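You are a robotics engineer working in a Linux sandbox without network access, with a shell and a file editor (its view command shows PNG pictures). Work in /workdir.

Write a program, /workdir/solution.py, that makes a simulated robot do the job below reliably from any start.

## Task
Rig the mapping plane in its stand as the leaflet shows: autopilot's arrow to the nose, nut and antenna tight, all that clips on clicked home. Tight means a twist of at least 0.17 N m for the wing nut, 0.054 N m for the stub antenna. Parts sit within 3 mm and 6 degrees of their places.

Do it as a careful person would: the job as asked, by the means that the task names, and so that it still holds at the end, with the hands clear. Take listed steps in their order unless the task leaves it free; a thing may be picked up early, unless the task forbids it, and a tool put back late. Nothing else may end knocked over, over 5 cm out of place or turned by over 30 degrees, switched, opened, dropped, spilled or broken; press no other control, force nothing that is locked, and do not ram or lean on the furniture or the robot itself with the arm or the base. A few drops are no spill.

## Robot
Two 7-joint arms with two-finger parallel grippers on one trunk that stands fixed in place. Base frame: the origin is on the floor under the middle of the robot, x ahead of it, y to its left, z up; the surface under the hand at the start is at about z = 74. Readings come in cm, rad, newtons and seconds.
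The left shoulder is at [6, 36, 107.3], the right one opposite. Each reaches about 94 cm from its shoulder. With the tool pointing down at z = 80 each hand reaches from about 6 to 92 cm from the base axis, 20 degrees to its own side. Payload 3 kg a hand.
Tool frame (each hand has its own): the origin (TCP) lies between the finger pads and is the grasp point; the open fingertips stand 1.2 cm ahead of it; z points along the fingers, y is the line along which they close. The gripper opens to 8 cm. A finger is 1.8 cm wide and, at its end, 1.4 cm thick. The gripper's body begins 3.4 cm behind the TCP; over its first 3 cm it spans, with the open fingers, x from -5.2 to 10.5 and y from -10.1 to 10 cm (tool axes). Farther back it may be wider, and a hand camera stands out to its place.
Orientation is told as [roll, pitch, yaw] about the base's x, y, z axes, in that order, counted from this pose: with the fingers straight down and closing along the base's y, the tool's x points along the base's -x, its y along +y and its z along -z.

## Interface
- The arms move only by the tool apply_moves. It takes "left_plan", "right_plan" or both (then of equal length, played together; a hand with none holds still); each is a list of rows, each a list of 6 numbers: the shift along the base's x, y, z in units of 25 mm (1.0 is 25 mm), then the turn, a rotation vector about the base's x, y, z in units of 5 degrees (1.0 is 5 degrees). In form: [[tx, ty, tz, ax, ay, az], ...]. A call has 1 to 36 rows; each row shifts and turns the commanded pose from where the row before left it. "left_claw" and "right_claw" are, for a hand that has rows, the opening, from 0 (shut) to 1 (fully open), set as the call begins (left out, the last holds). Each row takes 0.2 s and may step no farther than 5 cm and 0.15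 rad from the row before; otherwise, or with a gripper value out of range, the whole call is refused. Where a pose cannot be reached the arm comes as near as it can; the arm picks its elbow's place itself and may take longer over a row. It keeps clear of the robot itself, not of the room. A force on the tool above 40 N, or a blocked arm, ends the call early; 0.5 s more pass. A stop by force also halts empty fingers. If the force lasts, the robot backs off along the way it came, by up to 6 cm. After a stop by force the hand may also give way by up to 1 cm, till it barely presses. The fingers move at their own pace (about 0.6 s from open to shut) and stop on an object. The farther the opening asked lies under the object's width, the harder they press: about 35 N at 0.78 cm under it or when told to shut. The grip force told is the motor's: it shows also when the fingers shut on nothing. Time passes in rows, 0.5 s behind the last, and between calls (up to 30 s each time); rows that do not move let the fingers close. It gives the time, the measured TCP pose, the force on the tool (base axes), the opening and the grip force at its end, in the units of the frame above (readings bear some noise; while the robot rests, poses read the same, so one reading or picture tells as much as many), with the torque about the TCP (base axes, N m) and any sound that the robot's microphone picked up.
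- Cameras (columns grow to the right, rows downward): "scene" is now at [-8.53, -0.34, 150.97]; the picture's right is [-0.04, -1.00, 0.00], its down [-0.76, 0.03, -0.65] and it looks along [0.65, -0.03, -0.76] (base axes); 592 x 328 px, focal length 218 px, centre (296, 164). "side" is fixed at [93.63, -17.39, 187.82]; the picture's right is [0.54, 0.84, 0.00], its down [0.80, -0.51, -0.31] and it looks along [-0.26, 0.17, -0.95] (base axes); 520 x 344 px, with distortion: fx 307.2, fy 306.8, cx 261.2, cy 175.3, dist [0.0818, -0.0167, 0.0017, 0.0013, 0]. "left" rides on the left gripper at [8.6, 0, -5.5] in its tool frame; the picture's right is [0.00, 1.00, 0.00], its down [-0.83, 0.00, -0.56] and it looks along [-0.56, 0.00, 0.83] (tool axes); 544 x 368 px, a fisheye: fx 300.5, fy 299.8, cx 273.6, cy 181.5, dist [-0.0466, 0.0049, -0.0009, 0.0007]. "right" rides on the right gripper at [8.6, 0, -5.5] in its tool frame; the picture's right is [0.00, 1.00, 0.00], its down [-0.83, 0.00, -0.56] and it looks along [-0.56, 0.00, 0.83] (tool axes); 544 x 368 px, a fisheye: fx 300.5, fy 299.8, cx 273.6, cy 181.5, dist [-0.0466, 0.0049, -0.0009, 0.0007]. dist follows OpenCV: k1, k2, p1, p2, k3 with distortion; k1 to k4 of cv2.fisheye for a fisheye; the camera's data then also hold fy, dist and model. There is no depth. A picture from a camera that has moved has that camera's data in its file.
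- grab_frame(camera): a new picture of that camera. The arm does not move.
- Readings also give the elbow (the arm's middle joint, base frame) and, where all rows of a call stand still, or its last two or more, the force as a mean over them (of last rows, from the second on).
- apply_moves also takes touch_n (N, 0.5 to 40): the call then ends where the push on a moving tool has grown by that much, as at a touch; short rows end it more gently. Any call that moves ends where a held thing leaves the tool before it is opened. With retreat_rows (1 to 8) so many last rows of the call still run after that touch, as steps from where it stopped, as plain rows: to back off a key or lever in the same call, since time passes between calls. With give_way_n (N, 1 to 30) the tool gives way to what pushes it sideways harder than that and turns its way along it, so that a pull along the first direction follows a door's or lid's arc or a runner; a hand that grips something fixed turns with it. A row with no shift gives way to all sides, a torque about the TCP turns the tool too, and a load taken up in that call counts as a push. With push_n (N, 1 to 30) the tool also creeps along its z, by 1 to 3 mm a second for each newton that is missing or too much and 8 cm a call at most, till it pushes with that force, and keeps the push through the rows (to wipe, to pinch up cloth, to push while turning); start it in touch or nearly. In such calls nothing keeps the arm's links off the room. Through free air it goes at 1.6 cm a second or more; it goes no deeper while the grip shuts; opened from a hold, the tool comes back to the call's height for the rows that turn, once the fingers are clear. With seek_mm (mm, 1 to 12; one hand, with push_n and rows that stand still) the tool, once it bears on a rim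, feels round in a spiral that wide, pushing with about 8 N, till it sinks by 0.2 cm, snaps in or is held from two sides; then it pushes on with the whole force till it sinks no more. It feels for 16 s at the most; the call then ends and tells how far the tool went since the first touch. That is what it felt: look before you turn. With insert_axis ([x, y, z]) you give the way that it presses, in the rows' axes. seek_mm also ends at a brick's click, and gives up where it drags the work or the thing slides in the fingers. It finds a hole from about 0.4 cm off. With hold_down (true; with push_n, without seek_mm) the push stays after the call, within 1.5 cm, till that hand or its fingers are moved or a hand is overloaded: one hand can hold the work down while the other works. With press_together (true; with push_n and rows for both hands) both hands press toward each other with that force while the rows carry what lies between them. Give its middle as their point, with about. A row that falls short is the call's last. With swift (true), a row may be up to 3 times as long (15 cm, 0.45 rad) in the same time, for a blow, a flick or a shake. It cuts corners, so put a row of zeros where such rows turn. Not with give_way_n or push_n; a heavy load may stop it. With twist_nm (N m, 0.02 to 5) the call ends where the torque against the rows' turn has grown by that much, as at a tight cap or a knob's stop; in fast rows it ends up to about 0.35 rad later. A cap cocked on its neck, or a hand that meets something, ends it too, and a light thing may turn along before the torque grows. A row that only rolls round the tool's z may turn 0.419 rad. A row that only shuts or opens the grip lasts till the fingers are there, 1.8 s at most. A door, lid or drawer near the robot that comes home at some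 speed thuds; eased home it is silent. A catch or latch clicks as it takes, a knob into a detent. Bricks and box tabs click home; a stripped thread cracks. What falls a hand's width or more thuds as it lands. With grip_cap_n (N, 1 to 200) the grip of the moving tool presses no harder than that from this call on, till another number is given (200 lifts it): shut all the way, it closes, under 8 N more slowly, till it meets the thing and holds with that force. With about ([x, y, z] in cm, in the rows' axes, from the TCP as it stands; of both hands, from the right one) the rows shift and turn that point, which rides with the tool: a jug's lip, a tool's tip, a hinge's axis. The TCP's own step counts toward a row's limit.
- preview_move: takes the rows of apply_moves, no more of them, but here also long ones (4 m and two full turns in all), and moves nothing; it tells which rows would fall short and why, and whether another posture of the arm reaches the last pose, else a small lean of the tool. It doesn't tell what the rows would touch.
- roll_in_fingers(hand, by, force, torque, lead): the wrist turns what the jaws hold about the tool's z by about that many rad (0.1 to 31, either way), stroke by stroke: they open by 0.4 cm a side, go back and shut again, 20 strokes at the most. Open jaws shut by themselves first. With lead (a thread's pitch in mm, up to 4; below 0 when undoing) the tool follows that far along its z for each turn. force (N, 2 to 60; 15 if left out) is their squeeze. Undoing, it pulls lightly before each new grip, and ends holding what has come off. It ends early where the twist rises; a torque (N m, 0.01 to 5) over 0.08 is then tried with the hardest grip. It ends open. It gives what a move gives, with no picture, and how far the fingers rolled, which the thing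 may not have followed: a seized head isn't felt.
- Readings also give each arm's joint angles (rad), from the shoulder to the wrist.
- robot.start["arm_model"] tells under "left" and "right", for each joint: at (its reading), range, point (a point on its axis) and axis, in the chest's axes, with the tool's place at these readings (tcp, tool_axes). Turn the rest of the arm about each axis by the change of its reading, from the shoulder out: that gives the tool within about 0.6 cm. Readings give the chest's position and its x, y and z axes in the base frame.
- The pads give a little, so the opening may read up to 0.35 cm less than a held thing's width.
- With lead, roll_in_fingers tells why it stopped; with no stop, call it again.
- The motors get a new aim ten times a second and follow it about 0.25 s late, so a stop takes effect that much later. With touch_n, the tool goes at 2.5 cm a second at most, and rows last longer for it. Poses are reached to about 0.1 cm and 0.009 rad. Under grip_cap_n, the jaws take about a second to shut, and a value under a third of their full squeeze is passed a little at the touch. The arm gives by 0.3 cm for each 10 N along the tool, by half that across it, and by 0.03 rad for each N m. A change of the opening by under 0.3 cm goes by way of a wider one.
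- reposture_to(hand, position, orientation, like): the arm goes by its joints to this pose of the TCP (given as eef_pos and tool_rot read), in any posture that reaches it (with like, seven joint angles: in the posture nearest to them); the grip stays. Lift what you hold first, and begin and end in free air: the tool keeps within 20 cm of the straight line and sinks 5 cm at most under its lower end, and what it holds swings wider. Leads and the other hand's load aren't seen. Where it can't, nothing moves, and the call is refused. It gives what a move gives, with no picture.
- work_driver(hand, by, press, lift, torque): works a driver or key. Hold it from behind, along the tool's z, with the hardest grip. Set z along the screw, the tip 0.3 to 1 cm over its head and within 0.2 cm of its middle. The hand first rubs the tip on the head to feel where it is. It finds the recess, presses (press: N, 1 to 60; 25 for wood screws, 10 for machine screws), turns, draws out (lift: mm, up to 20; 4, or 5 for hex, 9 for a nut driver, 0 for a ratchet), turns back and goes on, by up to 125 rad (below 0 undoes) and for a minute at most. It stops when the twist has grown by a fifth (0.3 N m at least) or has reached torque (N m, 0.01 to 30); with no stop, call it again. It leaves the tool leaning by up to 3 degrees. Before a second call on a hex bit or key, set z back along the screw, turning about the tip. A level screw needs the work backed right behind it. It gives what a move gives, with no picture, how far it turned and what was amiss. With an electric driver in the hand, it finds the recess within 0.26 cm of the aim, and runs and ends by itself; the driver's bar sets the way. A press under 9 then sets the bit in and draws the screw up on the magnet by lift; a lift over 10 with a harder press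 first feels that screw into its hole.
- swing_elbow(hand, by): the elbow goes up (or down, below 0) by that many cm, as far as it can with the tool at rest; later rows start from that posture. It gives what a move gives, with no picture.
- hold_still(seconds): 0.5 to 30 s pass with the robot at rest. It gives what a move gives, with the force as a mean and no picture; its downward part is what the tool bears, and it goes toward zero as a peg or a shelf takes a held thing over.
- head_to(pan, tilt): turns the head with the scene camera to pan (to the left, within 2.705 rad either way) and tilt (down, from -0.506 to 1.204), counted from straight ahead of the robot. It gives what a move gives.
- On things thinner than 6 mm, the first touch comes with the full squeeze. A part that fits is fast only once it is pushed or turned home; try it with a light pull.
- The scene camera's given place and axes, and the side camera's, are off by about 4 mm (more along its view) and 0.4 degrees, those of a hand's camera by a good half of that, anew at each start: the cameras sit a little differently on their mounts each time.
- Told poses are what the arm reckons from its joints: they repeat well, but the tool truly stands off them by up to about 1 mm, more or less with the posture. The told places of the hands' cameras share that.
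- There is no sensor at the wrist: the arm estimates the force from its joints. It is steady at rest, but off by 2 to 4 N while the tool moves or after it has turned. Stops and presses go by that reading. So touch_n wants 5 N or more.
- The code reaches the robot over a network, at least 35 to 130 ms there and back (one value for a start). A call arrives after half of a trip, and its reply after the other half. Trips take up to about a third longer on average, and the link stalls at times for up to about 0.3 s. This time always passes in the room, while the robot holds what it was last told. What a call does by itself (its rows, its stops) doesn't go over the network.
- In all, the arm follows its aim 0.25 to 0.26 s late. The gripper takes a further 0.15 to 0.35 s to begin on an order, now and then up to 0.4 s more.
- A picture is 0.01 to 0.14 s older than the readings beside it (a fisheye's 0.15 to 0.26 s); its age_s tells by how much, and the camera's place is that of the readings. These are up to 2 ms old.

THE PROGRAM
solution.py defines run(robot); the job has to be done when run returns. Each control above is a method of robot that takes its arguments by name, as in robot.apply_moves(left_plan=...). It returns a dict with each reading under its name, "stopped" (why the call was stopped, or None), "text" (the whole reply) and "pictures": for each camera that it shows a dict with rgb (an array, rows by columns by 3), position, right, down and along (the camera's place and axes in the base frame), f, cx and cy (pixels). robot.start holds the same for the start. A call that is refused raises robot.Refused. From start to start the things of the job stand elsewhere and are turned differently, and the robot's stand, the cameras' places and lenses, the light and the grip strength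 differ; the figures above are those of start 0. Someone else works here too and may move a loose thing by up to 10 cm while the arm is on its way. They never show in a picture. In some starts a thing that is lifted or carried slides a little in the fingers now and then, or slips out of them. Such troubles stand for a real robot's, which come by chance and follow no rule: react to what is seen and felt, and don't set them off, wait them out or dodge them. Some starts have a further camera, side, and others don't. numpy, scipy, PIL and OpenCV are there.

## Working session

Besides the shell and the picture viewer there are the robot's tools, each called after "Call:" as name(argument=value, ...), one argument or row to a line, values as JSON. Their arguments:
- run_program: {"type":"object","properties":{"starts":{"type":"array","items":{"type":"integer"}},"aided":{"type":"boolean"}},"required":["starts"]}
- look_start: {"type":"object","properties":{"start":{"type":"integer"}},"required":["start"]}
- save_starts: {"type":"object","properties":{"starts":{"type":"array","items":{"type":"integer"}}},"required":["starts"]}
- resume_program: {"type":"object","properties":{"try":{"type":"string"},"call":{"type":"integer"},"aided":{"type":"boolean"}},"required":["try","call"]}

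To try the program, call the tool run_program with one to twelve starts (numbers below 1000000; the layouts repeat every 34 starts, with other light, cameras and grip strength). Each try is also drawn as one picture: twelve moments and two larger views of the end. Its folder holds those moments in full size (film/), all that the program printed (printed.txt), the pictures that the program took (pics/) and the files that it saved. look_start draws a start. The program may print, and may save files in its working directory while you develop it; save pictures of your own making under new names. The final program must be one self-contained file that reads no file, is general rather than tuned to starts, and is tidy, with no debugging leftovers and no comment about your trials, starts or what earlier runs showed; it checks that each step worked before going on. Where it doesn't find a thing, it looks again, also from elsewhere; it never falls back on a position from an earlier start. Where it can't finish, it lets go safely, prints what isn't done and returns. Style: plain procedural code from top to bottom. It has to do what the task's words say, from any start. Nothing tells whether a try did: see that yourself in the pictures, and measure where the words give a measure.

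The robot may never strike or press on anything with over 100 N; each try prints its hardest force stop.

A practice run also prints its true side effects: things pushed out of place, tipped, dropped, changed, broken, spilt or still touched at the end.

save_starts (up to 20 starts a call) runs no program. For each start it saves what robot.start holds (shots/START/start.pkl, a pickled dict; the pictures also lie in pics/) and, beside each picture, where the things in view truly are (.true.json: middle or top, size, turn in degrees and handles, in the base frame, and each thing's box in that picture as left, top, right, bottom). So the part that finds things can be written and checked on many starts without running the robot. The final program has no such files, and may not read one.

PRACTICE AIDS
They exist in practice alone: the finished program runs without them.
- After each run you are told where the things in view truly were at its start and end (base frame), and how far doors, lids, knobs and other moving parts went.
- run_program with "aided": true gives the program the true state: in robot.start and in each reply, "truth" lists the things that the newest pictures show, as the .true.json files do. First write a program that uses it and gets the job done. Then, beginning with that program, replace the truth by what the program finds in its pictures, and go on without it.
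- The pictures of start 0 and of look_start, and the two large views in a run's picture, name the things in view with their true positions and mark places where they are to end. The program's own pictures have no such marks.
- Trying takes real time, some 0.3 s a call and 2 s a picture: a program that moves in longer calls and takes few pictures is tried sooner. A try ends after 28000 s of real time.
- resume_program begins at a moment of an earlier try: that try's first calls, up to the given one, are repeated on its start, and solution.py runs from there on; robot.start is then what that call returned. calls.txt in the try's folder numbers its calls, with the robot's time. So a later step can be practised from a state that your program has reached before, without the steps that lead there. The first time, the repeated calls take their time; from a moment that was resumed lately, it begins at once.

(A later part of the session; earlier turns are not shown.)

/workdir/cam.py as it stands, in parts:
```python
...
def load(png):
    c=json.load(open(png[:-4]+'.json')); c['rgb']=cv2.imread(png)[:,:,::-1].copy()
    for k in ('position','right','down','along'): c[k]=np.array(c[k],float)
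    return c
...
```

```bash
cd /workdir && for s in 14 15 16 19 21 22 23 24 26 28 29 30; do echo -n "$s: $(ls -d runs/*_start$s | tr '\n' ' ')"; cmp solution.py runs/025_start$s/solution.py && echo same; done; cat runs/025_start14/pics/585_right.json | head -c 700; echo; ls runs/025_start14/pics | head -30 | tr '\n' ' '; cat > pat.py <<'E'
import sys,glob,re
for d in sorted(glob.glob(f'runs/{sys.argv[1]}_start*'),key=lambda s:int(s.split('start')[1])):
    L=[l.split() for l in open(d+'/calls.txt')]
    s=''.join({'apply_moves':'m','grab_frame':'g','reposture_to':'','roll_in_fingers':'R'}.get(l[3],'?') for l in L)
    print(d[-7:],re.sub(r'm+',lambda m:str(len(m[0])) if len(m[0])>1 else '',s).replace('g','.'))
    extra=[' '.join(l) for l in L if len(l)>4]
    if extra: print('   ',extra[:20])
E
python pat.py 025
```

```text
14: runs/025_start14 same
15: runs/025_start15 same
16: runs/025_start16 same
19: runs/025_start19 same
21: runs/025_start21 same
22: runs/025_start22 same
23: runs/025_start23 same
24: runs/025_start24 same
26: runs/025_start26 same
28: runs/025_start28 same
29: runs/025_start29 same
30: runs/025_start30 same
{"position": [64.02, -5.34, 101.07], "right": [-0.0012, 1.0, 0.0024], "down": [0.8281, -0.0003, 0.5606], "along": [0.5606, 0.0026, -0.8281], "f": 300.5, "cx": 273.6, "cy": 181.5, "fy": 299.8, "dist": [-0.0466, 0.0049, -0.0009, 0.0007], "model": "fisheye", "age_s": 0.247}
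000_left.json 000_left.png 000_right.json 000_right.png 000_scene.json 000_scene.png 000_side.json 000_side.png 002_left.json 002_left.png 003_right.json 003_right.png 005_left.json 005_left.png 006_right.json 006_right.png 009_left.json 009_left.png 010_right.json 010_right.png 012_left.json 012_left.png 013_right.json 013_right.png 015_left.json 015_left.png 016_right.json 016_right.png 019_left.json 019_left.png start14 ............2..4.5...4..7.2..4..7...4.5...4..7.2..4..7.2..4..7.2..4..7.2..3.........4.5...4.5...4.5...4.5...4..10.2..4.5...4..7...4..4RRR4R2...4..7.2..4..7.2..4..7.2..4..7...4..7...4..7...4.5...4.5...4..7...4..7...4..3R4R2.
start15 ............2..4.5.....2..4..7.2..4..7.2..4.5.......4..7.2..4.......3..8.........4.5.....4..4.5..2.....4..7...4..7...4.5...4.5....2.2..4..7.2..9...4.5...4.5...4..7.2..4..7...4..3RRR4R2...4..7.2..4..7.2..4..7.2..4.5...4..7.2..4..7.2..4..7...4.5...4..7.2..4..7.2..4..3RR4R2.
start16 ............2..4..7...3....3.....4..7...4.5.....2..4..7.2..4..7...4..7...6.........4.5.2..4.5.2..4..7.2..4.5...4.5...6.........9....2.....4.7.......4..7.2..4..7...4.5...4..3RRR4R2...4..7.2..4..7.2..4.5...4..7.2..4..7.2..4..7.2..4..7...4.5...4.5...4.5...4..7...4..7.2..4..3R4R2.
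start19 ............2..4.5.......4..7...4.5.......4..7.2..4..7.2..10...4..7.4..4..7.2..4.5...4.5...4..7.2..4.5...4.5...4.5...4..7.2..4..7...4..3RRR4R2...4..7.2..4.5...4..7.2..4.5...4..7...4..7...4..9.2..4..7...4..7...6..7...4..3R4R4R2.
start21 ............2..4..7...4.5...4..7...4..7.2..4..7...4..7...11...4.5...4..7.2..4.5.3..4.5...4.5...4.5...4..7.2..6..7...4..3RRR4R2...4..7.3..4.5...4..7...4..7.2..4..7.2..4..8.6.8.7.2..4..7.2..4.5...4..7...4..8.2..4..3R4R2.
start22 ............2..4..7.2..4..7.2..4..7...4.5.2.2...2..4..7...4..7...4.5.2..4.5.2..4..7.2..4.5...4.5...4..7.2..4..7...4..3RRR4R2...4..7.2..4..7.2..4.5...4..7...4..7.2..4..7...4..7...4..7...4..7...4..3RRRR4R4R4R2.
start23 ............2..4.5...4..7...4..7...4..7.2..6..7...4.5...4..7...4..7.2..4.5..2.....4.5.2..4.5...6.5.2..4..7.2..4..7...4..3RRR4R2...4..7.2..4.5...4..7.2..4..7...4..7...4..7.2..4..7...4.5.4..4..7.2..4.5...4..7.2..4..3R4R2.
start24 ............2..4..7.2..4..7...4..7...4.5.......4.5.......4..7...4..7.2..9.2..4..7...7.5.2..4.5.2..4.5...4..7.4..4..7...4.5...4.5...4..3RRR4R2...4..7...4..7...4..7...4..7...4..7.2..4..7.2..4..7.2..4..7...4..3RR4R2.
start26 ............2..4.5.2..4..7...4..7...4..7...4.5.2.2...2..4..7...4..7...4.5...5.3.7....2..4.5...4.5...4..7.....2...2..4..7...4..3RRR4R2...4..7.2..4..7.2..3...3......4..7.2..4..7...4..7...4..7...4..7...4..7.2..4.5...4..3R4R2.
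start28 ............2..4..7...4..7...4..7...10...4.5..2...2..4..7...4..7...4.5...4.5...4..7.2..4.5...4.5...4.5...4.5...4..7.2..4..7...4..3RRR4R2...4..7.2..4..7.2..4..7.2..4..7...4..7.2...2..4..7...4..7...4..7...4..3RR4R2.
start29 ............2..3.......2..4..7.2..4..7...4..7...4.5.....2..4..7...4..7...4.5...4..8........2....2....2........2........2....2..4.5...4..7.....2...2..4..7...4..3RRR4R2...4..7...4..7.2..4..7...4..7.2..4..7.2..4..7...4..7...4..7.2..4.5.2..4..3R4R2.
start30 ............2..3.......3..4..7.2..4..7.2..4..7.2..4.5..............4.5..2...2..4..7...4..7.2..4.5.2..4.5...4..7...4.5.2..4..7...9....2.....4..7.2..4..3RRR4R2.2..4..7...4..7.2..4..7.2..4..7.2..4..7.2..4..7...4..7...4..7...4..3RR4R2.
```

```bash
cd /workdir && cat > anom.py <<'E'
import sys,glob,re,cv2,json,numpy as np
rows=[]
for d in sorted(glob.glob(f'runs/{sys.argv[1]}_start*'),key=lambda s:int(s.split('start')[1])):
    L=[l.split() for l in open(d+'/calls.txt')]
    pics=[p for p in sorted(glob.glob(d+'/pics/*.png')) if not p.split('/')[-1].startswith('000')]
    gaps=[];n=0;T=[]
    for l in L:
        if l[3]=='grab_frame': gaps.append(n); n=0; T.append(l[1])
        elif l[3]=='apply_moves': n+=1
        elif l[3]=='roll_in_fingers': n+=100
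    assert len(gaps)==len(pics),(d,len(gaps),len(pics))
    for k,g in enumerate(gaps):
        ok = g in (0,1,2) or g>100 or (g==4 and (gaps[k+1:k+2]==[5] or (gaps[k+1:k+2]==[1] and gaps[k+2]>=7))) or (g==5 and gaps[k-1]==4) or (g==7 and gaps[k-2]==4)
        if not ok:
            P=[json.load(open(p[:-3]+'json'))['position'] for p in pics[k-1:k+1]]
            print(d[-7:],k,T[k],gaps[k-3:k],g,gaps[k+1:k+5],pics[k].split('/')[-1],np.round(P).astype(int).tolist())
E
python anom.py 025
```

```text
start14 52 295.3 [7, 2, 1] 3 [1, 1, 1, 1] 214_right.png [[50, -33, 88], [59, -30, 101]]
start14 79 481.9 [1, 4, 1] 10 [2, 1, 4, 5] 320_right.png [[47, -14, 95], [47, -14, 98]]
start15 45 254.7 [7, 2, 1] 4 [1, 1, 1, 1] 172_left.png [[58, -4, 88], [62, -3, 101]]
start15 52 305.0 [1, 1, 1] 3 [1, 8, 1, 1] 191_left.png [[53, -14, 95], [53, 1, 100]]
start15 54 323.7 [1, 3, 1] 8 [1, 1, 1, 1] 203_left.png [[53, 1, 91], [58, -6, 101]]
start15 69 418.8 [1, 1, 1] 4 [1, 4, 5, 1] 248_right.png [[80, 49, 95], [66, 2, 96]]
start15 106 681.2 [7, 2, 1] 9 [1, 1, 4, 5] 400_right.png [[79, -22, 80], [76, -21, 90]]
start16 19 68.5 [7, 1, 1] 3 [1, 1, 1, 3] 057_left.png [[64, 26, 86], [67, 21, 101]]
start16 23 95.1 [1, 1, 1] 3 [1, 1, 1, 1] 070_left.png [[66, 13, 92], [55, 24, 91]]
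start16 56 308.8 [7, 1, 1] 6 [1, 1, 1, 1] 206_left.png [[80, 12, 81], [88, 3, 101]]
start16 86 505.0 [5, 1, 1] 6 [1, 1, 1, 1] 321_right.png [[60, -59, 84], [71, -49, 101]]
start16 95 572.0 [1, 1, 1] 9 [1, 1, 1, 2] 350_right.png [[64, -42, 84], [77, -25, 101]]
start16 104 633.5 [1, 1, 1] 4 [7, 1, 1, 1] 377_right.png [[44, -46, 79], [48, -58, 120]]
start16 105 648.6 [1, 1, 4] 7 [1, 1, 1, 1] 386_right.png [[48, -58, 120], [63, -58, 103]]
start19 45 238.0 [7, 2, 1] 10 [1, 1, 4, 1] 167_left.png [[75, 22, 82], [80, 27, 91]]
start19 51 284.2 [4, 1, 7] 4 [1, 4, 1, 7] 195_right.png [[40, 5, 94], [48, 25, 93]]
start19 128 952.0 [1, 4, 1] 9 [2, 1, 4, 1] 532_left.png [[53, 32, 97], [53, 31, 101]]
start19 141 1031.4 [7, 1, 1] 6 [1, 7, 1, 1] 584_right.png [[81, -47, 91], [85, 0, 103]]
start19 143 1044.9 [1, 6, 1] 7 [1, 1, 4, 1] 594_right.png [[85, 5, 99], [85, 5, 102]]
start21 43 237.0 [7, 1, 1] 11 [1, 1, 4, 5] 178_left.png [[79, 29, 82], [73, 36, 91]]
start21 57 331.1 [1, 4, 5] 3 [1, 4, 5, 1] 238_right.png [[68, -44, 91], [74, -23, 97]]
start21 76 458.4 [7, 2, 1] 6 [1, 7, 1, 1] 320_left.png [[83, 23, 83], [57, -5, 99]]
start21 78 472.8 [1, 6, 1] 7 [1, 1, 4, 1] 331_left.png [[52, -5, 95], [52, -5, 97]]
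start21 89 730.4 [4, 1, 7] 3 [1, 4, 5, 1] 388_left.png [[69, 11, 99], [56, 23, 98]]
start21 112 883.9 [1, 4, 1] 8 [6, 8, 7, 2] 486_left.png [[53, 22, 97], [52, 22, 96]]
start21 113 903.4 [4, 1, 8] 6 [8, 7, 2, 1] 493_left.png [[52, 22, 96], [52, 21, 96]]
start21 114 928.7 [1, 8, 6] 8 [7, 2, 1, 4] 503_left.png [[52, 21, 96], [53, 22, 96]]
start21 115 939.2 [8, 6, 8] 7 [2, 1, 4, 1] 511_left.png [[53, 22, 96], [53, 22, 101]]
start21 134 1065.3 [1, 4, 1] 8 [2, 1, 4, 1] 592_right.png [[86, -5, 97], [86, -5, 101]]
start23 33 159.0 [7, 2, 1] 6 [1, 7, 1, 1] 125_left.png [[54, 19, 86], [48, 0, 98]]
start23 35 174.3 [1, 6, 1] 7 [1, 1, 4, 5] 137_left.png [[48, 10, 93], [48, 10, 96]]
start23 68 398.7 [5, 1, 1] 6 [5, 2, 1, 4] 274_left.png [[68, -15, 90], [45, 41, 97]]
start23 69 407.4 [1, 1, 6] 5 [2, 1, 4, 1] 280_left.png [[45, 41, 97], [45, 41, 94]]
start23 123 929.9 [1, 4, 5] 4 [1, 4, 1, 7] 522_left.png [[46, -17, 91], [41, -19, 92]]
start24 55 317.1 [7, 2, 1] 9 [2, 1, 4, 1] 217_right.png [[70, -8, 84], [68, -6, 93]]
start24 63 378.8 [7, 1, 1] 7 [5, 2, 1, 4] 252_left.png [[58, -2, 89], [79, 60, 96]]
start24 64 387.5 [1, 1, 7] 5 [2, 1, 4, 5] 258_left.png [[79, 60, 96], [79, 60, 93]]
start24 78 492.4 [4, 1, 7] 4 [1, 4, 1, 7] 321_left.png [[52, 6, 99], [79, 37, 93]]
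start26 55 312.3 [5, 1, 1] 5 [3, 7, 1, 1] 222_left.png [[38, 37, 88], [63, 4, 100]]
start26 56 316.1 [1, 1, 5] 3 [7, 1, 1, 1] 226_left.png [[63, 4, 100], [68, 4, 96]]
start26 57 328.6 [1, 5, 3] 7 [1, 1, 1, 2] 235_left.png [[68, 4, 96], [68, 4, 98]]
start26 103 796.3 [7, 2, 1] 3 [1, 1, 3, 1] 420_left.png [[49, -18, 86], [58, -17, 101]]
start26 106 814.0 [3, 1, 1] 3 [1, 1, 1, 1] 428_left.png [[45, -25, 101], [60, -17, 93]]
start28 29 145.6 [7, 1, 1] 10 [1, 1, 4, 5] 112_right.png [[75, -23, 84], [73, -29, 93]]
start29 14 39.9 [0, 2, 1] 3 [1, 1, 1, 1] 034_right.png [[60, 2, 88], [64, 5, 101]]
start29 62 350.2 [1, 4, 1] 8 [1, 1, 1, 1] 236_left.png [[53, 4, 97], [53, 4, 99]]
start30 14 33.8 [0, 2, 1] 3 [1, 1, 1, 1] 031_left.png [[40, 15, 86], [57, 15, 101]]
start30 21 68.8 [1, 1, 1] 3 [1, 4, 1, 7] 051_left.png [[52, 7, 92], [44, 17, 95]]
start30 93 567.0 [7, 1, 1] 9 [1, 1, 1, 2] 357_right.png [[69, -47, 83], [84, -45, 101]]
```

```bash
cd /workdir && cat > sheet.py <<'E'
import sys,glob,cv2,numpy as np
out=sys.argv[1]; rows=[]
for spec in sys.argv[2:]:
    s,ks=spec.split(':')
    pics=[p for p in sorted(glob.glob(f'runs/025_start{s}/pics/*.png')) if not p.split('/')[-1].startswith('000')]
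    row=[]
    for k in map(int,ks.split(',')):
        im=cv2.resize(cv2.imread(pics[k]),(380,257),interpolation=cv2.INTER_AREA)
        cv2.putText(im,f'{s}:{k}',(4,18),0,0.6,(0,255,255),2); row.append(im)
    while len(row)<5: row.append(row[0]*0)
    rows.append(np.hstack(row))
cv2.imwrite(f'v/{out}.png',np.vstack(rows))
E
python sheet.py a1 14:50,51,52,59,60 15:44,45,51,53,61 15:67,68,69,70,71 16:18,19,22,23,26 16:55,56,57,63,64
python sheet.py a2 16:85,86,94,95,103 16:104,105,107,110,111 26:54,55,56,57,62 26:102,103,105,106,110 29:13,14,15,20,22
python sheet.py a3 29:61,62,63,80,99 30:13,14,19,20,21 30:92,93,96,100,101 21:111,112,113,114,115 23:32,33,67,68,69
```

```text
(no output)
```

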